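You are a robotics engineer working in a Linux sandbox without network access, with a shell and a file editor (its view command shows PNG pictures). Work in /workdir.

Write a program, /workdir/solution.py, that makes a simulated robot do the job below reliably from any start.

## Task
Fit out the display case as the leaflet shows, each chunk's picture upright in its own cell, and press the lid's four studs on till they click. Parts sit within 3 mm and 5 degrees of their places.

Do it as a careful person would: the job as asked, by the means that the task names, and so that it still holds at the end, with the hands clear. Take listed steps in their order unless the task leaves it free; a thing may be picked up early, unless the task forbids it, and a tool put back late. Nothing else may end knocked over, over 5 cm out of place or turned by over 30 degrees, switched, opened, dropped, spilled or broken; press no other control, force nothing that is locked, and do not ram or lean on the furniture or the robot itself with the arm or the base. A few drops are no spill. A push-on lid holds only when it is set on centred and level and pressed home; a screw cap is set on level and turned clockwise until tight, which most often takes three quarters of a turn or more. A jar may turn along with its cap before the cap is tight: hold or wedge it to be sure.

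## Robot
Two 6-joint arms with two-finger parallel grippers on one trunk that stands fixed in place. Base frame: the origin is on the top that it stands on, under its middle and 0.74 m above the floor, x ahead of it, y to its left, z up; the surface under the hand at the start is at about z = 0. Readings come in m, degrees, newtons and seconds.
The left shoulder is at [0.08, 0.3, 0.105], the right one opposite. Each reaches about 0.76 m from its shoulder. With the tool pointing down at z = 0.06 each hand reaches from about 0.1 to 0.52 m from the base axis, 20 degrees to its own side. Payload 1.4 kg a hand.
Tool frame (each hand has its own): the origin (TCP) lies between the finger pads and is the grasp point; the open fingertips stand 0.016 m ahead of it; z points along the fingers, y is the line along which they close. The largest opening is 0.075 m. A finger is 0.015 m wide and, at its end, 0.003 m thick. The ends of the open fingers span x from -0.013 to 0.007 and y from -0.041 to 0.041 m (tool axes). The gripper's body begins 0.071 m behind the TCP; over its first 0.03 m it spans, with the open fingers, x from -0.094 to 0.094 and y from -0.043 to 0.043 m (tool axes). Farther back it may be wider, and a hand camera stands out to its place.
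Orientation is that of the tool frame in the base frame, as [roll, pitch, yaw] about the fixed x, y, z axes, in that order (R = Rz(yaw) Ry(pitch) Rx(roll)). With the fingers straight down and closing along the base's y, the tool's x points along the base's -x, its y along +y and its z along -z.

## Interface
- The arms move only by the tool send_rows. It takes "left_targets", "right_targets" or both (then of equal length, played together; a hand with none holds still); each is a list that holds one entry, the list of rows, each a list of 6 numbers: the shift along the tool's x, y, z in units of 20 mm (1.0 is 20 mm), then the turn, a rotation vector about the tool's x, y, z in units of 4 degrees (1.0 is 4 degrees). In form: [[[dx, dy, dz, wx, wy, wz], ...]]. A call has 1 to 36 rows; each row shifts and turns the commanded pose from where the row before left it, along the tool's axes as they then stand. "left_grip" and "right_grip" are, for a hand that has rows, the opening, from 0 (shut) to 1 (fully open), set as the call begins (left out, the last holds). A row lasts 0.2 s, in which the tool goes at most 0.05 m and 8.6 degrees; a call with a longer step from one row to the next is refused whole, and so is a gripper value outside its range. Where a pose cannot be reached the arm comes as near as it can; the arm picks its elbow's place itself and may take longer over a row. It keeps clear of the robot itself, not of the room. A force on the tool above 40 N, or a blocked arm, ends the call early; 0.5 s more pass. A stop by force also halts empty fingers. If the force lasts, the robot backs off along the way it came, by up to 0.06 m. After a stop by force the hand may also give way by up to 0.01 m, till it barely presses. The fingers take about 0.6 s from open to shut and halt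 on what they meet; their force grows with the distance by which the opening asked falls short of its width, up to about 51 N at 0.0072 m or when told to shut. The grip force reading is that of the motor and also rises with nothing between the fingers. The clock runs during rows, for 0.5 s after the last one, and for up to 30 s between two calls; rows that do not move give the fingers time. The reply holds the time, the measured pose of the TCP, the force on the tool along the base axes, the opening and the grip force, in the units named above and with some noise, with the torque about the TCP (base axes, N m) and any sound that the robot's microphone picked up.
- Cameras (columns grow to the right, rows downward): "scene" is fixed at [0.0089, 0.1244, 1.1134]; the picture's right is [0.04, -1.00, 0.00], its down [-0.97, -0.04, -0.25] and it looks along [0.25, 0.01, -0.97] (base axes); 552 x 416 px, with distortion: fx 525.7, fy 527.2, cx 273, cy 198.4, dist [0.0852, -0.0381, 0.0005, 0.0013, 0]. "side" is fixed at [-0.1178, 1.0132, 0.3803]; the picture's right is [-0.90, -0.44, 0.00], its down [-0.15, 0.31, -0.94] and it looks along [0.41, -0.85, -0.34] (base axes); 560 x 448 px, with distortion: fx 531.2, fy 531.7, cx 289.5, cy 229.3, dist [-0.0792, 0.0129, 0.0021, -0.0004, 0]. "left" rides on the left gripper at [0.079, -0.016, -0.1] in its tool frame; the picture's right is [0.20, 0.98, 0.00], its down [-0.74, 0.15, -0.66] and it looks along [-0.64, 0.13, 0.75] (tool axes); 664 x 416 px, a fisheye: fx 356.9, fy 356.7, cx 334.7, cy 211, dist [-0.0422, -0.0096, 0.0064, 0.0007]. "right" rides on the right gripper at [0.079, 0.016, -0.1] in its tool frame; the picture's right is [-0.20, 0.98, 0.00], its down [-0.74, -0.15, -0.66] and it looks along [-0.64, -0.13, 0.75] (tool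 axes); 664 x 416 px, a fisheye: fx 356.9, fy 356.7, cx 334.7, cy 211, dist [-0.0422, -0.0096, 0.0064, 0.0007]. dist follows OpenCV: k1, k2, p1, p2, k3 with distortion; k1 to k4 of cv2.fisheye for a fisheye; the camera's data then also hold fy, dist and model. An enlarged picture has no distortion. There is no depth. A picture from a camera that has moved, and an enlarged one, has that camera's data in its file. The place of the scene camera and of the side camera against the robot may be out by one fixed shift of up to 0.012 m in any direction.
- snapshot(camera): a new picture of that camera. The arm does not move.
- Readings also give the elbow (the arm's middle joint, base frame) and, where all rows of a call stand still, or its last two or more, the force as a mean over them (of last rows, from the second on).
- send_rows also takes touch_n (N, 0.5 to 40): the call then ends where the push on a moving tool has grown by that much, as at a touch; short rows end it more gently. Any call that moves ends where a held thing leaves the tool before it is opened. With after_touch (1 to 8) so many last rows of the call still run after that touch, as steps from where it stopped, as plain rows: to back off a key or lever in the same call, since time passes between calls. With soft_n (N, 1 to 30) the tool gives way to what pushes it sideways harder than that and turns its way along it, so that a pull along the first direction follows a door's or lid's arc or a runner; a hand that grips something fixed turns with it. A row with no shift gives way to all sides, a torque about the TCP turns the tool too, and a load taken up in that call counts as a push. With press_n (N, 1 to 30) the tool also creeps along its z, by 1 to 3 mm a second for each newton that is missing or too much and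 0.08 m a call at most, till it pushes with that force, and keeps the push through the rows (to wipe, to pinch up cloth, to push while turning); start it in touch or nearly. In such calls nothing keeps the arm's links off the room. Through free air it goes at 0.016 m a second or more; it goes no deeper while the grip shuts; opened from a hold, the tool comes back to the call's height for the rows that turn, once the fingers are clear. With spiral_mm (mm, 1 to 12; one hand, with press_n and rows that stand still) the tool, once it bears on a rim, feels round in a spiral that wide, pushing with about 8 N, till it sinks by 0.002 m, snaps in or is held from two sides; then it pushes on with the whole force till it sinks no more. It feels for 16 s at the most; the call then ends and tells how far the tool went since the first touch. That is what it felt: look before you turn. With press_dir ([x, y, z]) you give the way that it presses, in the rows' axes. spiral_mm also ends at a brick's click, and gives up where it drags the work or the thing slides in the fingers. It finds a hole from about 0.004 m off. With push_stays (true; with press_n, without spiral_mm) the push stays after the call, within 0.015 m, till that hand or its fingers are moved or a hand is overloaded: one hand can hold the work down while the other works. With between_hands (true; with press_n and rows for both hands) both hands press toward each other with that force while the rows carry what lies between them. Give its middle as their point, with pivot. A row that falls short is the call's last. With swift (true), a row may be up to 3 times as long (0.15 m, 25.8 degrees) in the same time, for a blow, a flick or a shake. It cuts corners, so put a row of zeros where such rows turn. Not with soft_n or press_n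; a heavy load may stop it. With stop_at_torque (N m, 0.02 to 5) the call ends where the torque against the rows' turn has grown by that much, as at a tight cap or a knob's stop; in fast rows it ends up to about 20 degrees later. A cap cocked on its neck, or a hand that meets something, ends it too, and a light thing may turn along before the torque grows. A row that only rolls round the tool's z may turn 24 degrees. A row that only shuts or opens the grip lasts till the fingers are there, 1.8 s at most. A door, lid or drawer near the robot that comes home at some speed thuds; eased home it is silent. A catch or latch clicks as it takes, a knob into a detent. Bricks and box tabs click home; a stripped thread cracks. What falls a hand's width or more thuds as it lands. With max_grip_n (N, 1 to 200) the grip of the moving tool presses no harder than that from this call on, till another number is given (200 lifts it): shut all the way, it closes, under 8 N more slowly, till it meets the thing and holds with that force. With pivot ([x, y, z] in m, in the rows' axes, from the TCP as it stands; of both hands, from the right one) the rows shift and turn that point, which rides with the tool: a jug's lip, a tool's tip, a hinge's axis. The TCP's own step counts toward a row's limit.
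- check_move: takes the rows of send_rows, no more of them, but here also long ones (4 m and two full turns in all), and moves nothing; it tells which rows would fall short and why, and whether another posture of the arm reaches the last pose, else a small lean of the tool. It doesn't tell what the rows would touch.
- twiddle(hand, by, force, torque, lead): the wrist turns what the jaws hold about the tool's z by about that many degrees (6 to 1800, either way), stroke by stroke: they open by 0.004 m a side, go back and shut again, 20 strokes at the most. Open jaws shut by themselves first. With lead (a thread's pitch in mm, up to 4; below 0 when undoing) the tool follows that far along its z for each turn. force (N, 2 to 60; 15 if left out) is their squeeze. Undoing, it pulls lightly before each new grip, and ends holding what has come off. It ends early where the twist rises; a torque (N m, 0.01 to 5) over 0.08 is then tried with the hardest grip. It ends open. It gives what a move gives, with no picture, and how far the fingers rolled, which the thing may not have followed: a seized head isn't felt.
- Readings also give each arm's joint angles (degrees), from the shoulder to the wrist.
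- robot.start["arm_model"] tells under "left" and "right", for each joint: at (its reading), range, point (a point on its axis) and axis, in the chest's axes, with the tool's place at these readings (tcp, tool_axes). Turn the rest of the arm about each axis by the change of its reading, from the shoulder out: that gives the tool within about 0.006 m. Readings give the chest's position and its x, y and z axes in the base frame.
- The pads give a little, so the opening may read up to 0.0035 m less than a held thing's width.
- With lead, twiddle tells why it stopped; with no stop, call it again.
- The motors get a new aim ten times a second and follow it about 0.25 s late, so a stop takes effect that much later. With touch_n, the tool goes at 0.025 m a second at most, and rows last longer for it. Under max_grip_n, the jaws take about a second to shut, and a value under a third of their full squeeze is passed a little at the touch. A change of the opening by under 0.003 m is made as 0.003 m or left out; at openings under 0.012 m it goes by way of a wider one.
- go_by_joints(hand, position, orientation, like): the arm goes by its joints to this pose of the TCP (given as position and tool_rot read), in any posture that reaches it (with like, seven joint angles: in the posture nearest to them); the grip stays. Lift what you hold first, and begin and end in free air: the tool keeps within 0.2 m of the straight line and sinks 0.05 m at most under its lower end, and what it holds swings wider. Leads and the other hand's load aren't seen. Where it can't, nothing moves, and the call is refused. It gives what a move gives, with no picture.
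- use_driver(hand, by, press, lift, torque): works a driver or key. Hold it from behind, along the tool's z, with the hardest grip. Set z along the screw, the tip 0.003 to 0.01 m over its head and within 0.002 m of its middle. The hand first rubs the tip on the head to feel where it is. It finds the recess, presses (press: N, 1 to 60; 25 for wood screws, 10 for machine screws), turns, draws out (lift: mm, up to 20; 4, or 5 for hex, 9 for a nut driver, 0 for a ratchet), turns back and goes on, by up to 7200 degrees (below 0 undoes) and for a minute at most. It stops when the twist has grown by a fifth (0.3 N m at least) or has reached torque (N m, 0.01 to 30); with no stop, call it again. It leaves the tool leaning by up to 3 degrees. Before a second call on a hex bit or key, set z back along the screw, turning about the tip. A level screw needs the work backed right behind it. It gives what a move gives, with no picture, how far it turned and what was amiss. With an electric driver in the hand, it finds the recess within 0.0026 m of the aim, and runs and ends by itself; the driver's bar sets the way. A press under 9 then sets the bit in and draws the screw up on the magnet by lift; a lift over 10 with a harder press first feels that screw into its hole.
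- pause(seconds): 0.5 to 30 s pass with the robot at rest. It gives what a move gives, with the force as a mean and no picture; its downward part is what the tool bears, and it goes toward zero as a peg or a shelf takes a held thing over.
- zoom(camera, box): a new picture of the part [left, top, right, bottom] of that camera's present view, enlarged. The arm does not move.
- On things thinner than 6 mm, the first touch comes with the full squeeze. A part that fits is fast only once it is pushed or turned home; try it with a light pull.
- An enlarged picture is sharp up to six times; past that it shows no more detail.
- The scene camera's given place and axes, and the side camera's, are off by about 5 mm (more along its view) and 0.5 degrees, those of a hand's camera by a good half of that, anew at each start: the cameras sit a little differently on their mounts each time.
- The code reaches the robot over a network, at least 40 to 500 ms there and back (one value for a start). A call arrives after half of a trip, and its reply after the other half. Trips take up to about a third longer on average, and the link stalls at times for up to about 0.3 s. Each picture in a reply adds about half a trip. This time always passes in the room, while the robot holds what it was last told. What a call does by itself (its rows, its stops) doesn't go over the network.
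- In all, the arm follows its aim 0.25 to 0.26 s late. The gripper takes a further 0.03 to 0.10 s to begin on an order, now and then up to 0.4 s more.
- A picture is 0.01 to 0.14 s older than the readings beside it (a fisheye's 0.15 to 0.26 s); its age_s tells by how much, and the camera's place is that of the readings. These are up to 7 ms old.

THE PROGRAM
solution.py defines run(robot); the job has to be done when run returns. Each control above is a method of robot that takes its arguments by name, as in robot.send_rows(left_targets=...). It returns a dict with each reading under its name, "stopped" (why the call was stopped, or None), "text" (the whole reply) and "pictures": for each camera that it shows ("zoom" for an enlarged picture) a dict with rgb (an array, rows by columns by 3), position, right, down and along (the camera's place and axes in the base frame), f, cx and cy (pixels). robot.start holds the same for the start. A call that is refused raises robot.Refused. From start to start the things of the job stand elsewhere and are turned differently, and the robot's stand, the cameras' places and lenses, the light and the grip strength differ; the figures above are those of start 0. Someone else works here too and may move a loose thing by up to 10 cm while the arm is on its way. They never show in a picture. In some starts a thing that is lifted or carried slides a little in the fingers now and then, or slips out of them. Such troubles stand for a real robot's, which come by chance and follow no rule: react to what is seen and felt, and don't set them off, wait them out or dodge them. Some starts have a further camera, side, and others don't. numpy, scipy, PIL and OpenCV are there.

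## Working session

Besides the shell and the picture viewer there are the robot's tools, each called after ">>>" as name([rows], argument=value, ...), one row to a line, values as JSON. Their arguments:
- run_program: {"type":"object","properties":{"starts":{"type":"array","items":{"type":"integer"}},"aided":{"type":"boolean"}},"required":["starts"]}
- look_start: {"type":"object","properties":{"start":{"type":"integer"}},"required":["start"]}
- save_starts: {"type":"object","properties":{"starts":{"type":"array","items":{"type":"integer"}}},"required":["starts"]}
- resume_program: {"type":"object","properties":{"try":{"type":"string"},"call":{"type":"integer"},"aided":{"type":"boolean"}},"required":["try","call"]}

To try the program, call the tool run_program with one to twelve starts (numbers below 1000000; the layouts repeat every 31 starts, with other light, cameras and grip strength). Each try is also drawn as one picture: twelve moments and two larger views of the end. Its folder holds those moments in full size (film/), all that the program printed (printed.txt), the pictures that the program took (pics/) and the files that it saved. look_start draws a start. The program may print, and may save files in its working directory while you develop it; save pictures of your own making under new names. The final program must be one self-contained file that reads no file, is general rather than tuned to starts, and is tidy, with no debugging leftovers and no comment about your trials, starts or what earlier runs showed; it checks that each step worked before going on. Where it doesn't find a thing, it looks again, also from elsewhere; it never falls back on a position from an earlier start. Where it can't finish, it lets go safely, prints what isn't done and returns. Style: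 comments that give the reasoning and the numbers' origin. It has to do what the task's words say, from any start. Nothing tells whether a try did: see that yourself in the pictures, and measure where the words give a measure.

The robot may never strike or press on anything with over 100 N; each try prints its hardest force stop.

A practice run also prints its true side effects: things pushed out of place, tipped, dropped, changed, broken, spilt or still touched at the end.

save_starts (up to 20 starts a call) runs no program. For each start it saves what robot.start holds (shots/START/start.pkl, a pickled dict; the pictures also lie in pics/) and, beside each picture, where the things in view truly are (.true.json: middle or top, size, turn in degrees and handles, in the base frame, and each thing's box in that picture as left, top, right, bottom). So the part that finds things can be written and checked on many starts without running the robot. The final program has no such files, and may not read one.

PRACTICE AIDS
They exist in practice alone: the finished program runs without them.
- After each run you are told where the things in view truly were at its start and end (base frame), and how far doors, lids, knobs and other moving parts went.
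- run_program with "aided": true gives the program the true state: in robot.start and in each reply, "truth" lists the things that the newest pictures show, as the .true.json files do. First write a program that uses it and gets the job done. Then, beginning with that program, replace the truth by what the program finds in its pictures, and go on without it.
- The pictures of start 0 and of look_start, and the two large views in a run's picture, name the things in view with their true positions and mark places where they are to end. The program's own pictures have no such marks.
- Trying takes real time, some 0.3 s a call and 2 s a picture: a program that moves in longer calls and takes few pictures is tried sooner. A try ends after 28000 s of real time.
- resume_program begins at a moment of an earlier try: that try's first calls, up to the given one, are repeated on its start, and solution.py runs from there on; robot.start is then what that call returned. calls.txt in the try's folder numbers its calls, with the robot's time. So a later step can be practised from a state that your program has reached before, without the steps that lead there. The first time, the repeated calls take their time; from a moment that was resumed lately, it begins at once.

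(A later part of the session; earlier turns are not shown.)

```bash
cd /workdir && cat src/65_arm.py
```

```text
# ---------------------------------------------------------------- moving an arm

CARRY_HEIGHT = 0.105        # of the tool: a held part then passes 2 cm or more over the case and its lid


class Setback(Exception):
    """A step did not go as planned."""


def over(T, rise):
    """Where the tool waits before it goes to T: straight up by rise, then back along its own axis."""
    back = np.maximum(CARRY_HEIGHT - T[..., 2, 3] - rise, 0.015)
    result = T.copy()
    result[..., :3, 3] += rise * UP - back[..., None] * T[..., :3, 2]
    return result


class Arm:
    """Takes true poses and sends the commands that lead there. The true joint angles are the read
    ones plus a fixed offset, a sag in step with the joint's load, and the gears' play."""

    OFFSET_SD = np.array([1.2, 1.2, 1.2, 1.5, 2.0, 2.0]) * DEG
    SAG, SAG_SD = np.array([0, 0.04, 0.3, 0.6, 0.5, 0]) * DEG, np.array([0, 0.08, 0.15, 0.3, 0.4, 0]) * DEG   # per N m
    PLAY_SD = np.array([0.12, 0.05, 0.06, 0.12, 0.16, 0.13]) * DEG
    ROW = np.repeat([0.02, 4 * DEG], 3)         # the units of send_rows

    def __init__(self, robot, side, belief):
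        self.robot, self.side, self.belief = robot, side, belief
        self.error = np.array([np.zeros(6), self.SAG, np.zeros(6)])
        belief.admit(self, np.diag(np.r_[self.OFFSET_SD, self.SAG_SD, self.PLAY_SD] ** 2))
        self.camera = Frame(belief, self, MOUNTS[side], spread([1.5 * MM, 1.5 * MM, 4 * MM], 0.35 * DEG))
        self.q, self.load, self.clicks, self.shunned = None, None, 0, []
        self.take(robot.start)
        self.command = self.reading

    def take(self, reply):
        roll, pitch, yaw = np.array(reply[self.side + "_tool_rot"]) * DEG
        self.reading = pose(reply[self.side + "_position"], about(2, yaw) @ about(1, pitch) @ about(0, roll))
        self.gap, self.reply = reply[self.side + "_finger_gap"], reply
        heard = str(reply.get("heard"))
        self.clicks += heard.count("snap") + heard.count("click") - heard.count("pop")      # a stud pops as it comes off
        q = joints_for(self.side, self.reading, beyond=1.0)
        if self.q is not None:      # a joint that moves by more than its play may come to rest anywhere in it
            moved = np.abs(q - self.q)
            keep = np.exp(-0.02 - moved / (0.5 * DEG))
            self.error[2] *= keep
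            drift = (0.08 * DEG) ** 2 * moved
            self.belief.loosen(self, np.diag(np.r_[drift, np.zeros(6), (1 - keep ** 2) * self.PLAY_SD ** 2]),
                               np.r_[np.ones(12), keep])
        self.q = q

    def has_lost_load(self):
        return self.load is not None and self.gap < self.load.lie.width[0] - 2 * MM

    def loosen(self, angle):
        self.belief.loosen(self, np.diag(np.r_[np.full(6, angle ** 2), np.zeros(12)]))

    def loads(self, q):
        """Gravity's torque on each joint, less that of a middling posture; the masses are rough guesses."""
        near = q + np.vstack([np.zeros(6), 1e-5 * np.eye(6)])
        height = skeleton(self.side, near)[..., 2] @ [0.65, 1.1, 0.9, 0.4]
        height += tool_pose(self.side, near)[:, 2] @ [-0.0445, 0, -0.09, 1]
        return 9.81 * (height[0] - height[1:]) / 1e-5 - [0, 7.4, 5.6, 0, 0, 0]

    def misreading(self, q):
        return self.error[0] + self.error[1] * self.loads(q) + self.error[2]

    @property
    def joints(self):
        return self.q + self.misreading(self.q)

    @property
    def T(self):
        return tool_pose(self.side, self.joints)

    def locate(self):
        T, *near = tool_pose(self.side, self.joints + np.vstack([np.zeros(6), 1e-4 * np.eye(6)]))
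        each = np.array([as_six(inverse(T) @ N) for N in near]).T / 1e-4
        J = np.zeros((6, len(self.belief.cov)))
        J[:, self.span] = np.c_[each, each * self.loads(self.q), each]
        return T, J

    def correct(self, change):
        self.error += change.reshape(3, 6)

    def strain(self, T):
        """How near to its limits the arm is at these poses; infinite where it cannot get there."""
        q = joints_for(self.side, T) - self.error[0]
        spare = np.minimum(q - LOWEST, HIGHEST - q).min(-1)
        slack = (UPPER_ARM + FOREARM) * (1 - np.cos((q[..., 2] - FOREARM_BEND) / 2))
        cost = (np.maximum([1.2 - spare / (9 * DEG), 3 - spare / DEG, 2 - slack / 0.016], 0) ** 2).sum(0)
        for posture in self.shunned:
            cost = cost + 6 * np.exp(-np.abs(q + self.error[0] - posture).max(-1) / (5 * DEG))
        return np.where((spare > 0) & (slack > 3 * MM), cost, np.inf)

    def allows(self, *poses):
        """Ask if the robot would go to those of these poses that lie near its own body, from which it keeps
        further than I do. Shun any that it would not."""
        for T in poses:
            if min(length(T[:2, 3] - place[:2]) for place in [*BASES.values(), 0 * UP]) > 0.19:
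                continue
            q = joints_for(self.side, T)
            row = as_six(inverse(self.command) @ self.commands_for([q])[0]) / self.ROW
            if "no clear posture" in self.robot.check_move(**{self.side + "_targets": [[row.tolist()]]})["text"]:
                trace("refused", self.side, q / DEG)
                self.shunned.append(q)
                return False
        return True

    def solids(self, q=None):
        """The arm as (shape, pose) pairs, to tell what it hides and what it stands in the way of."""
        q = self.joints if q is None else q
        cube = block((-1, 1), (-1, 1), (-1, 1)) @ about(2, -q[0])
        lumps = [centre + cube * radius for centre, radius in zip(*limb_balls(self.side, q))]
        limbs = [[BASES[self.side] + 0.04 * cube, lumps[3]], lumps[4:8], lumps[7:]]
        return [(Shape([(np.vstack(limb), HIDING) for limb in limbs]), np.eye(4)),
                (hand_shape(round(self.gap, 3)), tool_pose(self.side, q))]

    def send(self, commands, gap=None, **options):
        """Run through these commanded poses, one row each. Tells why the robot stopped early, if it did."""
        if gap is not None:
            options[self.side + "_grip"] = float(np.clip(gap / WIDEST, 0, 1))
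        for first in range(0, len(commands), 36):
            poses = [self.command, *commands[first:first + 36]]
            rows = [(as_six(inverse(A) @ B) / self.ROW).tolist() for A, B in zip(poses, poses[1:])]
            self.take(self.robot.send_rows(**{self.side + "_targets": [rows]}, **options))
            self.command = poses[-1]
            trace("send", self.side, len(rows), options, self.reply)
            if self.reply["stopped"] or "press_n" in options:
                self.command = self.reading
                return self.reply["stopped"]
        return None

    def commands_for(self, path):
        return tool_pose(self.side, np.array([q - self.misreading(q) for q in path]))

    def commands_near(self, poses):
        """Commands for true poses close by, which keep the strain that the joints are under now."""
        here, *commands = self.commands_for(joints_for(self.side, np.array([self.T, *poses]), beyond=1.0))
        return [advanced(T, apart(here, self.command)) for T in commands]

    def commands_along(self, path, step, rest=2):
        """Rows along a fine path of true joint angles, easing in and out, with some still rows at the end."""
        poses = self.commands_for(path)
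        lag = apart(poses[0], self.command)
        changes = np.array([apart(A, B) for A, B in zip(poses, poses[1:])])
        effort = np.maximum(np.linalg.norm(changes[:, :3], axis=1) / step, np.linalg.norm(changes[:, 3:], axis=1) / (7 * DEG))
        effort = np.r_[0, np.cumsum(effort + 1e-9)]
        count = int(effort[-1] + 2.0)
        pace = np.minimum(np.minimum(np.arange(count) + 1, count - np.arange(count)), 2.5)
        commands = []
        for done in np.cumsum(pace) / pace.sum():
            at = np.interp(done * effort[-1], effort, np.arange(len(poses)))
            k = min(int(at), len(changes) - 1)
            commands.append(advanced(poses[k], (at - k) * changes[k] + (1 - done) * lag))
        return commands + commands[-1:] * rest

    def straight(self, *goals):
        """Joint angles along straight lines of the tool through these poses."""
        corners = [self.T, *goals]
        poses = [advanced(A, share * apart(A, B)) for A, B in zip(corners, goals) for share in np.linspace(0, 1, 6)]
        if np.isnan(joints_for(self.side, goals[-1])).any():
            raise Setback("out of reach")
        return joints_for(self.side, np.array(poses), beyond=1.0)

    def follow(self, path, step=0.04, gap=None, free=True):
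        """Go along a path that should meet nothing; free: it ends touching nothing, too."""
        stopped = self.send(self.commands_along(path, step), gap)
        short = length(apart(self.reading, self.command)[:3])
        if free or short > 0.02:
            self.command = self.reading         # from here on, steps count from where the arm came to rest
        if stopped or short > 0.02:
            self.shunned.append(path[-1])
            raise Setback(f"the {self.side} arm was held up")

    def move(self, *goals, step=0.015, gap=None, free=True):
        self.follow(self.straight(*goals), step, gap, free)

    def withdraw(self, rise):
        """Go straight up and then back along the tool; near the arm's limits, a little inward or outward too."""
        inward = unit((BASES[self.side] - self.T[:3, 3]) * [1, 1, 0])
        aside = np.array([0, 0.015, -0.015, 0.03, -0.03, 0.05])
        goals = np.array([shifted(over(self.T, rise), far * inward) for far in aside])
        self.move(shifted(self.T, rise * UP), goals[np.argmin(self.strain(goals) + 300 * np.abs(aside))], step=0.012)

    def settle(self, goal, gap=None):
        """Go to a nearby pose exactly. Friction leaves a joint up to a third of a degree off its
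        command; a shiver that dies away brings it to the middle of that band."""
        commands = self.commands_along(self.straight(goal), 0.015, rest=0)
        q = joints_for(self.side, commands[-1])
        swing = np.linspace(0.6, 0.1, 10) * (-1) ** np.arange(10) * DEG
        shiver = tool_pose(self.side, q + np.outer(swing, [1, 0.7, -1, 1, 1, 1]))
        if self.send(commands + list(shiver) + commands[-1:] * 2, gap):
            raise Setback(f"the {self.side} arm was held up")
        self.command = self.reading

    def grip(self, gap):
        for _ in range(3):      # a stop by force halts the fingers where they are, as if they held something
            if not self.send([self.command] * 5, gap):
                break
```

```bash
cd /workdir && cat src/70_room.py
```

```text
# ---------------------------------------------------------------- the room: looking, and keeping clear

class Thing(Frame):
    """A thing on the table. How it is searched for: stencil, the height and reach of that, the grid's
    pitch, the turns to try, and the share of its outline that must show for it to count as seen."""

    stencil, level, reach, pitch, yaws, enough = None, 0.0, 0.2, 5 * MM, (0.0,), 0.55
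    vague = 1.2         # how far off the stencil's best place may be, in pitches
    least = 20          # with fewer edge points, a find may be a stretch of some other thing
    leeway = 0.0        # how much less of its outline will do where it is expected
    lie = upright = None
    favour = 0.05       # the lead in that share that it is given for being upright
    handled = False     # once it has been handled, it may lie in any way and on anything

    def __init__(self, belief, name, shape):
        super().__init__(belief, belief, np.eye(4), np.eye(6))
        self.name, self.shape, self.known, self.in_doubt = name, shape, False, False

    def rest_at(self, T, shift, angle, lie=None):
        """Believe it to rest at about T. If that is on the mat, its height and lean are certain."""
        if lie:
            self.lie, self.shape = lie, lie.shape
        height, lean = 0.2 * MM, 0.001
        if carry(T, self.shape.corners)[:, 2].min() > MM or np.abs(T[2, :3]).max() < np.cos(DEG):
            across = np.sqrt(self.shape.radius ** 2 - (self.shape.high - self.shape.middle) ** 2)
            height, lean = 5 * MM, np.minimum(8 * MM / across, (3 if self.lie is self.upright else 10) * DEG)
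        self.reset(self.belief, T, in_own_axes(T, spread([shift, shift, height], [0, 0, angle])) + spread(0, lean))

    def guesses(self, picture, area):
        return sweep(picture, self.stencil, self.level, self.reach, self.pitch, self.yaws, area)

    def homes(self):
        """Poses in or on other things where it may have stayed."""
        return []

    def could_be(self, picture, T, share, others):
        """Whether it may truly lie at T, among these other solids, if that share of its outline shows there."""
        return True

    def confirm(self, picture):
        """Settle what its outline leaves open."""

    def surroundings(self):
        return self.T[:2, 3] + np.array([[-1], [1]]) * (0.15 + self.reach)


class Case(Thing):
    stencil, level, yaws, least = staticmethod(case_stencil), RIM, np.arange(0, 180, 4) * DEG, 120
    enough, leeway = 0.5, 0.15      # glare on the lid may wash out all but its outer edges

    def guesses(self, picture, area):
        """From above it looks the same either way round, so its front is taken to face as it did."""
        return [T if T[:3, 0] @ self.T[:3, 0] > 0 else T @ HALF_TURN for T in super().guesses(picture, area)]

    def homes(self):
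        return [self.T] * self.known

    def could_be(self, picture, T, share, others):
        """With its dividers in, it fits fairly well one cell further along, too; a move takes better proof than that."""
        return not self.known or share > 0.75 or length(apart(self.T, T)[:2]) < 0.03


class Rack(Thing):
    stencil, level, pitch, yaws, enough = staticmethod(rack_stencil), 0.0325, 4 * MM, np.arange(0, 360, 5) * DEG, 0.5
    least = 60

    def guesses(self, picture, area):
        """But for the long divider's ends, it looks the same the other way round."""
        for T in super().guesses(picture, area):
            yield from (T, T @ standing(0, RACK_SEATS[3][1, 3], np.pi))


class Pin(Thing):
    least = 10


class Leaflet(Thing):
    stencil, reach, yaws, enough, vague = staticmethod(leaflet_stencil), 0.25, np.arange(-40, 41, 2) * DEG, 0.52, 4
    least = 60

    def guesses(self, picture, area):
        """The foot of the back wall looks much the same, but has no mat beyond its ends."""
        back = mat_bounds(picture)[1, 0]
        return [T for T in super().guesses(picture, area) if T[0, 3] < back - 0.05]


# The robot's own fixed parts: each arm's foot plate with the space over it that the robot refuses
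# to enter, each arm's column, and the camera mast between them.
FEET = [base * [1, 1, 0] for base in BASES.values()]
FIXTURES = [(Shape([(box((-40, 40), (-102, 102), (0, 4)), HIDING), (box((-27, 27), (-95, 95), (0, 45)), HIDING),
                    (column(0.036, 0, 0.06), HIDING), (column(0.056, 0.06, 0.145), HIDING)]), pose(foot)) for foot in FEET]
FIXTURES += [(Shape([(column(0.052, 0, 0.06), HIDING)]), np.eye(4))]
PLATES = Shape([(box((-35, 35), (-100, 100), (0, 2)) + foot, STEEL) for foot in FEET] +
               [(column(0.036, 0, 0.1) + foot, HIDING) for foot in FEET],
               [loop(rectangle(0.035, 0.1, 2 * MM) + foot, 4 * MM) for foot in FEET])
MAST = Shape([(box((-250, 35), (-32, 32), (0, 800)), HIDING)]), np.eye(4)       # it leans back within this
FOLDED = np.array([-55, 146, 25, 0, 0]) * DEG       # all joints but the swing: low and short, so it hides little


def lookouts():
    """Postures from which a hand's camera overlooks the table, either aslant or straight down."""
    postures = []
    for reach in 0.18, 0.27, 0.36:
        q = joints_for("left", pose(BASES["left"] + [reach, 0, 0.03], about(1, np.pi)))
        for swing, wrist in itertools.product(range(-130, 131, 13), [(0, 0), (0, 90), (0, -90), (-30, 90), (30, -90)]):
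            postures.append(np.r_[swing * DEG, q[1:4], np.radians(wrist)])
    return np.array(postures)


LOOKOUTS = lookouts()


def way_points(side, ends):
    """Postures by which a way between these two may lead: each of them lifted or folded, and others scattered between
    them, both as they come and drawn in, with the hand hanging down."""
    rng = np.random.default_rng(0)
    scattered = ends[0] + np.outer(np.clip(rng.uniform(-0.2, 1.2, 300), 0, 1), ends[1] - ends[0])
    scattered[::3, 1:4] = LOOKOUTS[rng.integers(len(LOOKOUTS), size=100), 1:4]
    scattered += rng.standard_normal((300, 6)) * rng.uniform(0.1, 0.9, (300, 1)) * [0.4, 0.4, 0.4, 0.4, 0.2, 0.8]
    lifted = joints_for(side, shifted(tool_pose(side, ends), 0.04 * UP))
    q = np.vstack([lifted, np.c_[ends[:, 0], [FOLDED] * 2], scattered])
    return q[((q > LOWEST + 0.04) & (q < HIGHEST - 0.04)).all(1) & (q[:, 2] > 0.5)]


class Room:
    def __init__(self, robot):
        self.robot, self.belief = robot, Belief()
        self.arms = [Arm(robot, side, self.belief) for side in BASES]
        self.lenses = {name: Picture(robot.start["pictures"][name], name) for name in ("scene", *BASES)}
        self.cameras = {arm.side: arm.camera for arm in self.arms}
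        self.cameras["scene"] = Frame(self.belief, self.belief, self.lenses["scene"].T, spread([0.007, 0.007, 0.01], 0.6 * DEG))
        self.things, self.mat = [], None

    # ---- pictures

    def picture(self, camera, box=None):
        if box is None:
            result = Picture(self.robot.snapshot(camera=camera)["pictures"][camera], camera)
        else:
            result = Picture(self.robot.zoom(camera=camera, box=[int(v) for v in box])["pictures"]["zoom"], camera)
        result.T = self.cameras[camera].T
        trace("picture", result)
        return result

    def close_up(self, camera, points):
        """A picture enlarged to these points of the room, as far as they are in view."""
        lens = self.lenses[camera]
        uv = lens.project(carry(inverse(self.cameras[camera].T), points)).reshape(-1, 2)
        size = np.array([lens.width, lens.height])
        low, high = np.clip(uv.min(0) - 12, 0, size), np.clip(uv.max(0) + 12, 0, size)
        return self.picture(camera, np.r_[low, high] if (high - low > 20).all() else None)

    def sharp_scene(self):
        whole = self.picture("scene")
        size = np.array([whole.width, whole.height])
        boxes = [np.r_[np.maximum(size * cell // 3 - 6, 0), np.minimum(size * (cell + 1) // 3 + 6, size)]
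                 for cell in np.array(list(np.ndindex(3, 3)))]
        return mosaic(whole, [self.picture("scene", box) for box in boxes])

    def calibrate_camera(self, arm):
        """Find how a hand's camera sits from where it sees the open fingers."""
        guess, J = self.belief.between(arm.camera, arm)
        fit = fit_edges(self.lenses[arm.side], FingerOutline(arm.gap), guess, J @ self.belief.cov @ J.T)
        if fit.share > 0.4:
            self.belief.learn(J, fit, spread(0.15 * MM, 0.15 * DEG))

    def calibrate_scene_camera(self, picture):
        """Find how it sits from where it sees the arms' foot plates. If it stands low, half a degree of
        tilt would misplace the wall at the far end of the mat by several centimetres."""
        guess, J = self.belief.between(self.cameras["scene"], self.belief)
        arms = [solid for arm in self.arms for solid in arm.solids()]
        fit = fit_edges(picture, PLATES, guess, J @ self.belief.cov @ J.T, lambda T: [(shape, T @ at) for shape, at in arms])
        trace("plates", fit.share, fit.count, as_six(inverse(guess) @ fit.T) / U_)
        if fit.share > 0.5 and fit.count > 25:
            self.belief.learn(J, fit, spread(0.7 * MM, 0.15 * DEG))
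        picture.T = self.cameras["scene"].T

    # ---- measuring and finding

    def solids(self, without=(), arms=()):
        return (FIXTURES + [(thing.shape, thing.T) for thing in self.things if thing.known and thing not in without] +
                [solid for arm in arms for solid in arm.solids()])

    def hidden(self, camera, points, solids):
        view = inverse(self.cameras[camera].T)
        X = carry(view, points)
        return cast([(shape, view @ T) for shape, T in solids], unit(X))[0] < np.linalg.norm(X, axis=1)

    def hand_of(self, frame):
        while frame is not self.belief and frame not in self.arms:
            frame = frame.parent
        return frame

    def fit(self, thing, picture, cov):
        """Fit a thing about where it is believed to be. What stands or rides with it shifts along with it."""
        view = inverse(self.cameras[picture.camera].T)
        guess = view @ thing.T
        along = [other for other in self.things
                 if other.known and other is not thing and self.hand_of(other) is self.hand_of(thing)]
        fixed = [(shape, view @ T) for shape, T in self.solids(along + [thing], self.arms * picture.shows_arms)]
        along = [(other.shape, inverse(thing.T) @ other.T) for other in along]
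        fit = thing.shape.fit(picture, guess, cov + spread(0.05 * MM, 0.02 * DEG),
                              lambda T: fixed + [(shape, T @ offset) for shape, offset in along])
        trace("fit", thing, [picture], guess, cov, fit, fixed + [(shape, fit.T @ offset) for shape, offset in along])
        return fit

    def doubt(self, thing, fit, picture):
        """The error that a fit has however good it looks. Blur and my sizes misplace an edge a little,
        which in a small thing makes a large error of distance and tilt."""
        eye = inverse(fit.T)[:3, 3] - thing.shape.middle
        share = 0.001 + (0.05 * MM + thing.shape.smear * length(eye) / picture.focal[0]) / thing.shape.high[0]
        return spread(0.1 * MM, share * np.array([2, 2, 0.5])) + np.pad(np.outer(eye, eye) * share ** 2, (0, 3))

    def measure(self, thing, picture, *slacks):
        """Refine a thing's pose from a picture; False if it is not seen. It may have moved by the first slack or,
        if that gives no good fit, by the next; the arm may then also be further off than was thought."""
        camera, tried = self.cameras[picture.camera], []
        _, J = self.belief.between(camera, thing)
        arms = [arm for arm in self.arms if (arm is camera.parent) != (arm is self.hand_of(thing))]
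        astray = sum(J[:, arm.span][:, :6] @ J[:, arm.span][:, :6].T for arm in arms)
        for k, slack in enumerate(slacks):
            fit = self.fit(thing, picture, 2 * J @ self.belief.cov @ J.T + slack + astray * ((0.2 + 0.6 * k) * DEG) ** 2)
            needed = max(tried[0][2].count if tried else 0, 1)      # a wider fit must not win by hiding its edges
            tried.append((fit.share * min(fit.count / needed, fit.count >= thing.least / 2) - 0.07 * k, k, fit))
            if max(tried)[0] > thing.enough + 0.2:
                break
        share, k, fit = max(tried)
        if share < thing.enough - thing.leeway:
            return False
        doubt = self.doubt(thing, fit, picture)
        self.belief.loosen(thing, slacks[k])
        for arm, angle in itertools.product(arms, (0.1, 0.2, 0.3, 0.5)):
            if self.belief.surprise(J, fit, doubt) > 3.5:
                trace("surprise", self.belief.surprise(J, fit, doubt))
                arm.loosen(angle * DEG)
        trace("measured", self, thing, camera, fit, doubt)
        self.belief.learn(J, fit, doubt)
        return True

    def let_down(self, thing, shape, T):
        """The pose in which a thing of this shape, let down level from over T, comes to rest on what is under it."""
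        middle, level = carry(T, shape.middle) * [1, 1, 0], np.arange(0, 0.06, 0.5 * MM)
        foot = (shape.spread_points(0.85) - shape.middle) @ T[:3, :3].T * [1, 1, 0]
        columns, heights = middle + foot[:, None] + level[:, None] * UP, np.zeros(len(foot))
        for other, place in self.solids([thing])[len(FIXTURES):]:
            heights = np.maximum(heights, (level * (other.clearance(place, columns) <= 0)).max(1))
        steepest = 0.6 if shape.radius > 0.05 else 0
        *slope, height = linprog([0, 0, 1], -(foot + UP), -heights, bounds=[(-steepest, steepest)] * 2 + [(0, 1)]).x
        return pose(middle + height * UP, turn(np.arctan([slope[1], -slope[0], 0]))) @ shifted(T, -middle)

    def rests(self, thing, shape, T, eye):
        """A thing that seems to lie on the mat at T may also lie nearer to the eye, on top of something."""
        sight, rests = eye - carry(T, shape.middle), [T]
        for height in 0, RIM:
            for _ in range(2):
                rest = self.let_down(thing, shape, shifted(T, sight * [1, 1, 0] * height / sight[2]))
                height = (carry(rest, shape.middle) - carry(T, shape.middle))[2]
            if all(np.abs(rest - earlier).max() > 0.006 for earlier in rests):
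                rests.append(rest)
        core, others = shape.spread_points(0.6), self.solids([thing])[len(FIXTURES):]
        return [rest for rest in rests if all(other.clearance(place, carry(rest, core)).min() > -MM for other, place in others)]

    def on_mat(self, T):
        return ((T[:2, 3] > self.mat[0]) & (T[:2, 3] < self.mat[1] + 0.03)).all()

    def guesses(self, thing, picture, area):
        """Where a picture may show a thing: each time a picture to judge by, a pose, a lie and how vague the turn is."""

        def enlarged(T):
            if not thing.handled or picture.camera != "scene":
                return picture
            return self.close_up("scene", carry(T, thing.shape.corners)[:, None] + box((-30, 30), (-30, 30), (0, 20)))

        def best(count, spots, others):         # leaving out what is just a detail of one of the others
            behind = ((T, picture.on_level(picture.pixel([T[:3, 3] + thing.level * UP]), 5 * MM)) for T in spots)
            return itertools.islice((T for T, point in behind if self.on_mat(T) and not self.hidden(picture.camera, point, others)[0]), count)

        narrow, small = min(thing.reach, np.ptp(thing.shape.corners[:, 1])) < 0.05, thing.shape.radius < 0.05
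        others = self.solids([thing], self.arms * picture.shows_arms)
        for T in [*thing.homes(), *best(2 if thing.handled else 6, thing.guesses(picture, area), others if narrow else [])]:
            yield enlarged(T), T, thing.upright, 3 * DEG
        if thing.handled:
            parts = self.solids([other for other in self.things if other is thing or not other.lie], self.arms)
            for spot in best(3, thing.fallen_spots(picture, area), parts if small else []):
                view = enlarged(spot)
                for T, lie, vague in thing.lies_at(spot):
                    yield from ((view, rest, lie, vague) for rest in self.rests(thing, lie.shape, T, picture.T[:3, 3]))

    def choose(self, thing, guesses):
        """Believe a thing to lie as in that of these guesses which fits its picture best; False if none fits."""
        before, tried = (thing.parent, thing.local, thing.lie, thing.shape, self.belief.cov.copy()), []
        for picture, guess, lie, vague in guesses:
            camera = self.cameras[picture.camera]
            thing.rest_at(guess, 0.1, 1.0, lie)
            G, J = self.belief.between(camera, thing)
            ray = unit(inverse(G)[:3, 3])       # the guess tells the direction in which it lies, and its turn
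            told = np.pad(np.eye(3) - np.outer(ray, ray), (0, 3)) / (thing.vague * thing.pitch) ** 2
            told[3:, 3:] = np.outer(guess[2, :3], guess[2, :3]) / vague ** 2
            fit = self.fit(thing, picture, np.linalg.inv(np.linalg.inv(J @ self.belief.cov @ J.T) + told))
            picture.T, T = camera.T, camera.T @ fit.T
            fits = fit.share >= thing.enough and fit.count >= thing.least
            if fits and self.on_mat(T) and thing.could_be(picture, T, fit.share, self.solids([thing])[len(FIXTURES):]):
                merit = fit.count / (fit.count / fit.share + 2 * thing.least * thing.handled)      # a few points prove little
                tried.append((merit + thing.favour * (lie is thing.upright), len(tried), picture, guess, lie, J, fit))
            else:
                tried.append((0, len(tried)))
            if len(tried) % 2 == 0 and max(tried)[0] > thing.enough + thing.favour + 0.15 and not thing.handled:
                break
        if not tried or not max(tried)[0]:
            thing.parent, thing.local, thing.lie, thing.shape, self.belief.cov = before
            return False
        _, _, picture, guess, lie, J, fit = max(tried)
        thing.rest_at(guess, 0.1, 1.0, lie)
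        self.belief.learn(J, fit, self.doubt(thing, fit, picture))
        thing.known, thing.in_doubt, picture.T = True, thing.handled, self.cameras[picture.camera].T
        thing.confirm(picture)
        trace("found", self, thing)
        return True

    def find(self, thing, picture, area=TABLE):
        """Search a picture for a thing that lies somewhere on the table."""
        picture.T = self.cameras[picture.camera].T
        return self.choose(thing, list(self.guesses(thing, picture, area)))

    # ---- keeping clear

    def clearance(self, arm, q, gap, load=None, without=(), beside=None):
        """For each row of joint angles, the least distance of the arm from anything else. load is (thing, its pose
        in the hand); the things in without do not count; beside lists solids to go by instead of the other arm's."""
        balls = hand_balls(arm.side, gap)
        if load:
            thing, held = load
            points = np.vstack([thing.shape.corners[::1 + len(thing.shape.corners) // 24], thing.shape.edges[::5, :3]])
            balls = np.vstack([balls, np.c_[carry(held, points), np.zeros(len(points))]])
            without = [*without, thing]
        T = tool_pose(arm.side, q)
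        hand = balls[:, :3] @ T[:, :3, :3].transpose(0, 2, 1) + T[:, None, :3, 3]
        limbs, thickness = limb_balls(arm.side, q)
        points, radii = np.concatenate([hand, limbs[:, 3:]], 1), np.r_[balls[:, 3], thickness[3:]]
        # The table, and the walls that stand along the mat's far and right edges.
        room = np.minimum(points[..., 2], np.minimum(self.mat[1, 0] - points[..., 0], points[..., 1] - self.mat[0, 1]) - 0.01)
        for shape, place in [MAST] + self.solids(without) + (self.other(arm).solids() if beside is None else beside):
            room = np.minimum(room, shape.clearance(place, points) - shape.berth)
        own = np.linalg.norm(hand[:, :, None] - limbs[:, None, :5], axis=3) - thickness[:5] - balls[:, 3:]
        return np.minimum((room - radii).min(1), own.min((1, 2)) - 0.01)

    def route(self, arm, goal, gap):
        """A clear path of joint angles: straight if that will do, else a short one by way of other postures (A* search)."""
        load, ends = arm.load and (arm.load, arm.load.local), np.array([arm.joints, goal])
        room = self.clearance(arm, ends, gap, load)

        def clear(q):       # two centimetres of room, but near either end no more than there is at that end
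            needed = np.minimum(0.02, (room - 2 * MM + 0.03 * np.abs(q[:, None] - ends).max(2)).min(1))
            return self.clearance(arm, q, gap, load) >= needed

        stops = way_points(arm.side, ends)
        stops = np.vstack([ends, stops[clear(stops)]])
        legs = np.linalg.norm(stops[:, None] - stops, axis=2)
        paths, untried = {0: ends[:0]}, np.full(legs.shape, np.inf)     # untried: the length of the path that a leg would end
        untried[0, 1:] = legs[0, 1:]
        for _ in range(1500):
            a, b = np.unravel_index((untried + 1.4 * legs[1]).argmin(), legs.shape)
            so_far, untried[a, b] = untried[a, b], np.inf
            if np.isinf(so_far):
                break
            leg = np.linspace(stops[a], stops[b], int(np.abs(stops[b] - stops[a]).max() / (3 * DEG)) + 3)
            if clear(leg[::4]).all() and clear(leg).all():
                paths[b], untried[b] = np.vstack([paths[a], leg]), so_far + legs[b]
                untried[:, list(paths)] = np.inf
            if 1 in paths:
                return paths[1]
        arm.shunned.append(goal)
        raise Setback(f"no clear way for the {arm.side} arm")

    def other(self, arm):
        return self.arms[arm is self.arms[0]]

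    def make_way(self, arm, goal):
        """Have the other arm folded away, well clear of where this one is to go."""
        other, there = self.other(arm), arm.solids(goal)
        folded = np.abs(other.q[1:] - FOLDED).max() < 0.2
        in_the_way = self.clearance(other, other.joints[None], other.gap, beside=there)[0] < 0.03
        if not other.load and (in_the_way or not folded):
            try:
                self.park(other, clear_of=there)
            except Setback:         # it may be hemmed in until this one has left
                if in_the_way:
                    raise

    def may_go(self, arm, *poses):
        self.make_way(arm, joints_for(arm.side, poses[0]))
        return arm.allows(*poses)

    def travel(self, arm, goal, gap=None):
        self.make_way(arm, goal)
        arm.follow(self.route(arm, goal, max(arm.gap, gap or 0)), gap=gap)

    def park(self, arm, keep_in_view=None, clear_of=()):
        """Fold an arm away, swung to where it hides the fewest of these points from the scene camera."""
        outward = np.sign(BASES[arm.side][1])
        postures = np.array([np.r_[swing * outward * DEG, FOLDED] for swing in (10, 0, -15, 40, -35, 70, 100, 130)])
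        room = self.clearance(arm, postures, arm.gap, beside=[*self.other(arm).solids(), *clear_of])
        postures = postures[room >= min(0.03, room.max())]
        if keep_in_view is not None:
            postures = sorted(postures, key=lambda q: self.hidden("scene", keep_in_view, arm.solids(q)).sum())
        for posture in postures:
            if np.abs(arm.joints - posture).max() < 0.1:
                return
            with contextlib.suppress(Setback):
                return arm.follow(self.route(arm, posture, arm.gap))
        raise Setback(f"no room to fold the {arm.side} arm")

    def look_from_elsewhere(self, points, facing=None):
        """Bring a hand's camera to where it sees most of these points (of faces with these normals).
        Gives its picture and which points it shows; no picture if none can be seen."""
        views = []
        for arm in self.arms:       # the other arm will make way only if its hand is empty
            postures = LOOKOUTS[self.clearance(arm, LOOKOUTS, arm.gap, beside=None if self.other(arm).load else []) > 0.025]
            lens, hand = self.lenses[arm.side], [(hand_shape(WIDEST), inverse(arm.camera.local))]
            pixels = lens.grid(8)       # to show whole, a small part must lie some 24 pixels clear of the fingers
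            free = np.isinf(cast(hand, lens.rays(pixels.reshape(-1, 2)))[0]).reshape(pixels.shape[:2])
            free = cv2.erode(np.uint8(free), np.ones((7, 7))).T
            for q, T in zip(postures, tool_pose(arm.side, postures) @ arm.camera.local):
                X, toward = carry(inverse(T), points), unit(T[:3, 3] - points)
                uv, distance = lens.project(X), np.linalg.norm(X, axis=1)
                square = (toward * (UP if facing is None else facing)).sum(1)
                shows = lens.inside(uv, 30) & (square > 0.4) & (distance < 0.42)
                shows[shows] = free[tuple(np.int32(uv[shows].T / 8))]
                views.append(((shows * (1 + square - distance)).sum(), arm, q, shows))
        for worth, arm, q, shows in sorted(views, key=lambda view: -view[0])[:5]:
            if worth > 0:
                with contextlib.suppress(Setback):
                    self.travel(arm, q, None if arm.load else WIDEST)
                    return self.picture(arm.side), shows
        return None, None

    def overview(self):
        """A sharp picture of the whole table, put together from two postures of the arms so that they hide little."""
        first = self.sharp_scene()
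        if self.mat is None:
            self.mat = mat_bounds(first)
        arms = [solid for arm in self.arms for solid in arm.solids()]
        points, _, shows = from_above(first, 0, 0.02, self.mat)
        unseen = points[shows][self.hidden("scene", points[shows], arms)]
        for arm in self.arms:
            self.park(arm, unseen)
        second = self.sharp_scene()
        pixels = first.grid(8)
        ground = first.on_level(pixels.reshape(-1, 2), 0)
        covered = self.hidden("scene", ground, [solid for arm in self.arms for solid in arm.solids()])
        covered = cv2.dilate(np.float32(covered).reshape(pixels.shape[:2]), np.ones((5, 5)))
        covered *= ~self.hidden("scene", ground, arms).reshape(covered.shape)
        blend = cv2.resize(cv2.blur(covered, (3, 3)), (first.width, first.height))[..., None]
        second.rgb, second.shows_arms = second.rgb + blend * (first.rgb - second.rgb), False
        trace("overview", self, second)
        return second
```

```bash
cd /workdir && cat src/80_parts.py; cat lg.sh sm.sh cn.sh
```

```text
# ---------------------------------------------------------------- the parts and the ways to hold them

HALF_TURN = standing(0, 0, np.pi)
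BOTH_WAYS = [(0, 0), (180, 0)]


def grip_set(yaws, tilts, tip_height, contact=(-0.5, 10.5), offsets=(0,)):
    """Tool poses over the spot where a part lies, and a cost for each; yaws are (degrees, cost) pairs. The hand only ever
    tilts about the line along which it closes, so the pads stay upright. The pads' point contact (x, z in mm) lies over
    the part's middle, or by an offset nearer the camera; the fingers' lowest corner is at tip_height."""
    grips, costs = [], []
    for (yaw, cost), tilt, offset in itertools.product(yaws, tilts, offsets):
        R = about(1, np.pi - tilt * DEG)
        lowest = min((R @ [x, 0, 15.5])[2] for x in (FINGER_EDGE, -5.5))
        place = np.array([-offset - (R @ [contact[0], 0, contact[1]])[0], 0, tip_height - lowest]) * MM
        grips.append(standing(0, 0, yaw * DEG) @ pose(place, R))
        costs.append(cost + (tilt / 22) ** 2 + abs(abs(offset) - abs(offsets[0])) / 50)
    return np.array(grips), np.array(costs)


def taking_over(held, grips):
    """The cost of each of these grips, on a part that the other hand holds with the grip held, for being near that hand."""
    balls = hand_balls("left", 0.03)
    points = balls[:, :3] @ grips[:, :3, :3].transpose(0, 2, 1) + grips[:, None, :3, 3]
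    room = (hand_shape(0.044).clearance(held, points) - balls[:, 3]).min(1)
    return np.where(room > 8 * MM, 2 * np.maximum(1 - room / 0.03, 0), np.inf)


class Lie:
    """A way in which a part may lie: turned by R and showing this shape. grips are tool poses in the part's frame,
    width is the range of what the fingers then close on, and opening what they come with."""

    def __init__(self, shape, width, opening, grips, costs, R=np.eye(3)):
        self.shape, self.width, self.opening, self.costs, self.T = shape, width, opening, costs, shape.resting(R)
        self.grips = inverse(self.T) @ grips


class Tipped(Lie):
    """A round part on its side (90 degrees) or on its head (180)."""

    def __init__(self, shape, angle, width, opening):
        R, yaws = about(1, angle * DEG), [(yaw, 0) for yaw in range(0, 360, 30 if angle == 180 else 180)]
        tip_height = carry(shape.resting(R), shape.middle)[2] / MM - 6.2
        super().__init__(shape, width, opening, *grip_set(yaws, range(-35, 56, 5), tip_height, (1, 12.5)), R)

    def rolled(self, grip):
        """The hand can tilt over by 75 degrees without meeting the table; let go so, the part topples on to its next face."""
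        ways = [self.shape.resting(self.T[:3, :3] @ turn(angle * DEG * grip[:3, 1])) for angle in (-75, 75)]
        return min(ways, key=lambda T: 2 * lean_of(T) - lean_of(T @ grip))

    def can_roll(self, grip):
        T = self.rolled(grip) @ grip
        return -36 < np.arctan2(-T[2, 0], -T[2, 2]) / DEG < 51


class Cornered(Lie):
    """An upright round part in a tight spot, from which a hand that also leans sideways can lift it into the open."""

    def __init__(self, shape, width, opening):
        plain, costs = grip_set([(yaw, 0) for yaw in range(0, 360, 15)], range(-35, 56, 5), 1.5, (-1, 11))
        leans = np.array([0, -10, 10, -18, 18, -25, 25]) * DEG      # any more, and the upper finger misses a stud
        grips = [pose((opening / 2 + 3 * MM) * abs(np.sin(lean)) * UP, turn(np.cross(grip[:3, 1], UP) * lean)) @ grip
                 for lean in leans for grip in plain]
        super().__init__(shape, width, opening, np.array(grips), np.add.outer((leans / (15 * DEG)) ** 2, costs / 2).ravel())


class Part(Thing):
    """A thing to be fitted. seats are its allowed poses on its site, the case or a pin; depth is how far it goes straight
    down into them. gives tells how far closing fingers may shift it (mm) and turn it about each axis (degrees)."""

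    symmetric, gives, tolerance = True, (1.0, 0.7, 0.7, 1.0), np.array([6, 6, 9]) * MM

    def __init__(self, name, site, seat):
        super().__init__(site.belief, name, self.upright.shape)
        self.site, self.seat, self.lie, self.fitted = site, seat, self.upright, False

    @property
    def seats(self):
        return [self.seat, self.seat @ HALF_TURN][:1 + self.symmetric]

    def homes(self):
        return [self.site.T @ self.seat] * self.handled

    def ways_to_take(self):
        """Each time a lie, an opening and a cost. Where there is little room, the fingers may come barely open."""
        return [(self.lie, self.lie.opening, 0), (self.lie, self.lie.width[1] + MM, 3)]

    def settle_in(self, planned):
        """Closing fingers draw a part to their middle and may turn it a little."""
        self.local = shifted(self.local, [0, -carry(self.local, self.shape.middle)[1], 0])
        self.loosen(self.gives[0] * MM, np.array(self.gives[1:]) * DEG)

    def correct(self, change):
        turns = not isinstance(self.shape, Turned)      # a round part's turn is mine to choose
        super().correct(change * [1, 1, 1, 1, 1, turns])


def divider_lies(shape, tip_height, offset, flat_shape, flat_offsets):
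    """A divider is held by its faces. When it lies flat it can only be taken by its edges, beside its notches."""
    by_faces = grip_set(BOTH_WAYS, range(-30, 36, 5), tip_height, offsets=[offset])
    by_edges = grip_set(BOTH_WAYS, range(-20, 21, 10), 0.6, (0.7, 13), np.outer(flat_offsets, [1, -1]).ravel())
    return Lie(shape, (3 * MM, 8 * MM), 0.02, *by_faces), Lie(flat_shape, (0.025, 0.031), 0.044, *by_edges, about(0, np.pi / 2))


class Divider(Part):
    depth, enough, pitch, vague, yaws = 0.036, 0.45, 3 * MM, 2, np.arange(0, 180, 3) * DEG

    def __init__(self, name, case, seat, rack, groove):
        super().__init__(name, case, seat)
        self.rack, self.groove, self.reach = rack, groove, self.shape.high[0] + 0.015
        self.reset(rack, groove, spread([1.0 * MM, 0.3 * MM, 0.3 * MM], [1.0 * DEG, 0.1 * DEG, 0.2 * DEG]))

    def homes(self):
        return super().homes() + [self.rack.T @ self.groove]

    def slats(self, picture, area, half_width, level):
        stencil = functools.partial(slat_stencil, self.shape.high[0] / MM, half_width)
        return sweep(picture, stencil, level, self.reach, self.pitch, self.yaws, area)

    def guesses(self, picture, area):
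        return self.slats(picture, area, 4, DIVIDER_HEIGHT)

    def fallen_spots(self, picture, area):
        return self.slats(picture, area, 13, 6 * MM)

    def lies_at(self, spot):
        return [(spot @ way @ self.flat.T, self.flat, 2 * DEG) for way in (np.eye(4), HALF_TURN)]

    def settle_in(self, planned):
        super().settle_in(planned)
        if self.lie is self.upright:        # its faces lie on the pads
            self.assume(self.parent, planned, [0.1, 0.3 * MM, 0.1], [0.5 * DEG, 1.0, 0.3 * DEG])
        else:
            self.loosen(0, [4 * DEG, DEG, DEG])


class LongDivider(Divider):
    # Held between the middle notch and the next.
    upright, flat = divider_lies(LONG_DIVIDER, 12, -18, LONG_FLAT, (22, 48, 92, 120))


class ShortDivider(Divider):
    # Held off its middle, so that the fingers end up beside the long divider.
    upright, flat = divider_lies(SHORT_DIVIDER, 14, 27, SHORT_FLAT, (30, 15, 52))


class RoundPart(Part):
    def ways_to_take(self):
        if self.lie is self.cornered:
            self.lie = self.upright
        return super().ways_to_take() + [(self.cornered, self.cornered.opening, 3.5)] * (self.lie is self.upright)

    def fallen_spots(self, picture, area):
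        return Thing.guesses(self, picture, area)

    def lies_at(self, spot):
        return [(spot, self.upright, 1.0), (spot @ self.on_head.T, self.on_head, 1.0)] + [
            (spot @ standing(0, 0, yaw * DEG) @ self.on_side.T, self.on_side, 15 * DEG) for yaw in range(0, 360, 45)]


class ChunkPart(RoundPart):
    stencil, level, reach, pitch, enough, symmetric = staticmethod(chunk_stencil), 0.01, 0.027, 3 * MM, 0.45, False
    depth, gives, tolerance = 0.036, (1.5, 1.5, 1.5, 7.0), np.array([1.9, 1.9, 5]) * MM
    on_side, on_head = (Tipped(LUMP, angle, (0.025, 0.039), 0.054) for angle in (90, 180))
    favour = 1.0        # if its picture shows, that settles it

    def __init__(self, colour, case, seat):
        # Its flattest sides are those above and below the picture.
        grips = grip_set(BOTH_WAYS + [(90, 0.5), (270, 0.5)], range(-30, 51, 5), 4, (-2.5, 8))
        self.upright = Lie(Chunk(colour), (0.025, 0.039), 0.052, *grips)
        self.cornered = Cornered(self.upright.shape, (0.025, 0.042), 0.046)
        super().__init__(f"{colour} chunk", case, seat)

    def guesses(self, picture, area):
        return [standing(*picture.on_level(uv, CHUNK_HEIGHT)[:2], yaw)
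                for _, colour, uv, yaw in chunks_in(picture, *area.ravel()) if colour == self.upright.shape.colour]

    def fallen_spots(self, picture, area):
        """Among other things it is no lump on the mat, but its picture may show."""
        near = inverse(picture.T) @ standing(*self.T[:2, 3])
        T, _ = self.upright.shape.search(picture, near, 0.13, np.arange(0, 360, 12) * DEG)
        return [picture.T @ T] + super().fallen_spots(picture, area)

    def confirm(self, picture):
        """On its side, its outline is the same either way round; the end that faces the camera is painted or not."""
        if self.lie is self.on_side:
            near_end = CHUNK_HEIGHT * ((inverse(self.T) @ picture.T)[2, 3] > CHUNK_HEIGHT / 2)
            tints = tint(picture.sample(picture.pixel(carry(self.T, level_grid(8, MM, near_end)))))
            if (length(tints.std((0, 1))) > 0.18) != (near_end > 0):
                self.rest_at(self.T @ pose(CHUNK_HEIGHT * UP, about(0, np.pi)), 3 * MM, 5 * DEG)


class LidPart(Part):
    stencil, level, reach, pitch, enough, depth = staticmethod(brass_stencil), 0.0135, 0.024, 2 * MM, 0.4, 0.03
    least = 60
    upright = Lie(LID, (0.017, 0.024), 0.04, *grip_set([(yaw, 0) for yaw in range(0, 360, 30)], range(-10, 41, 5), 7))

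    def guesses(self, picture, area):
        for knob in super().guesses(picture, area):
            yaw, haze = lid_yaw(picture, knob[:3, 3])
            if haze > 0.2:
                yield knob @ standing(0, 0, yaw)

    fallen_spots = guesses

    def lies_at(self, spot):
        return [(spot, self.upright, 3 * DEG)]


class Stud(RoundPart):
    stencil, level, reach, pitch, enough, depth = staticmethod(brass_stencil), 0.008, 0.024, 2 * MM, 0.45, 0.02
    upright = Lie(STUD, (0.012, 0.018), 0.032, *grip_set([(yaw, 0) for yaw in range(0, 360, 15)], range(-30, 56, 5), 4))
    on_side, on_head = (Tipped(STUD, angle, (0.012, 0.018), 0.032) for angle in (90, 180))
    cornered = Cornered(STUD, (0.012, 0.022), 0.025)

    @property
    def seats(self):
        return [self.seat @ standing(0, 0, yaw * DEG) for yaw in range(0, 360, 15)]

    def could_be(self, picture, T, share, others):
        """So small an outline also fits many a corner of other things, but a stud is brassy and stands by itself."""
        brassy = brass_like(tint(picture.sample(picture.pixel(carry(T, STUD.spread_points(0.6, 4 * MM)))))).mean()
        alone = all(shape.clearance(place, carry(T, STUD.middle[None]))[0] > 0.012 for shape, place in others)
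        return brassy > 0.2 and (self.handled or (alone and (picture.camera == "scene" or share > 0.75)))


#!/bin/bash
# lg.sh run from-pattern [n] [width]  (F=1 shows fits)
sed -n "/$2/,\$p" runs/$1/log.txt | grep -v "in hand\|^ *[~^]*$\|^    [a-z]\|${F:+XXXX}fit#" | sed 's/ sd .*//; s/  */ /g; s/_grip//; s/stopped in row \([0-9]*\) ([a-z]* hand): the force on the tool changed.*/RESET\1/' | cut -c1-${4:-150} | head -${3:-60}
#!/bin/bash
# sm.sh run-prefix : setbacks etc.
for d in runs/$1*; do echo "== $(basename $d) $(grep -h ' END ' $d/log.txt | sed 's/.*END//; s/ [a-z][a-z] / /g')"; grep -h "SETBACK\|heard: [^s]\|Error\|passed its limit\|left the tool${2:+\\|$2}" $d/log.txt | sed 's/  */ /g; s/send \(.\) .*gap [0-9.]*/\1/; s/; the commanded.*//; s/(the readings.*//; s/install //; s/stopped in row.*hand)://' | cut -c1-130 | awk '{k=$0; sub(/^ *[0-9]+ [0-9]+ (SETBACK#[0-9]+)?/,"",k); if(k!=p)print; p=k}' | head -${3:-12}; done
#!/bin/bash
# cn.sh run logcall -> number in calls.txt
awk -v n=$2 '$4!="check_move"{c++} c==n{print; exit}' runs/$1/calls.txt
```

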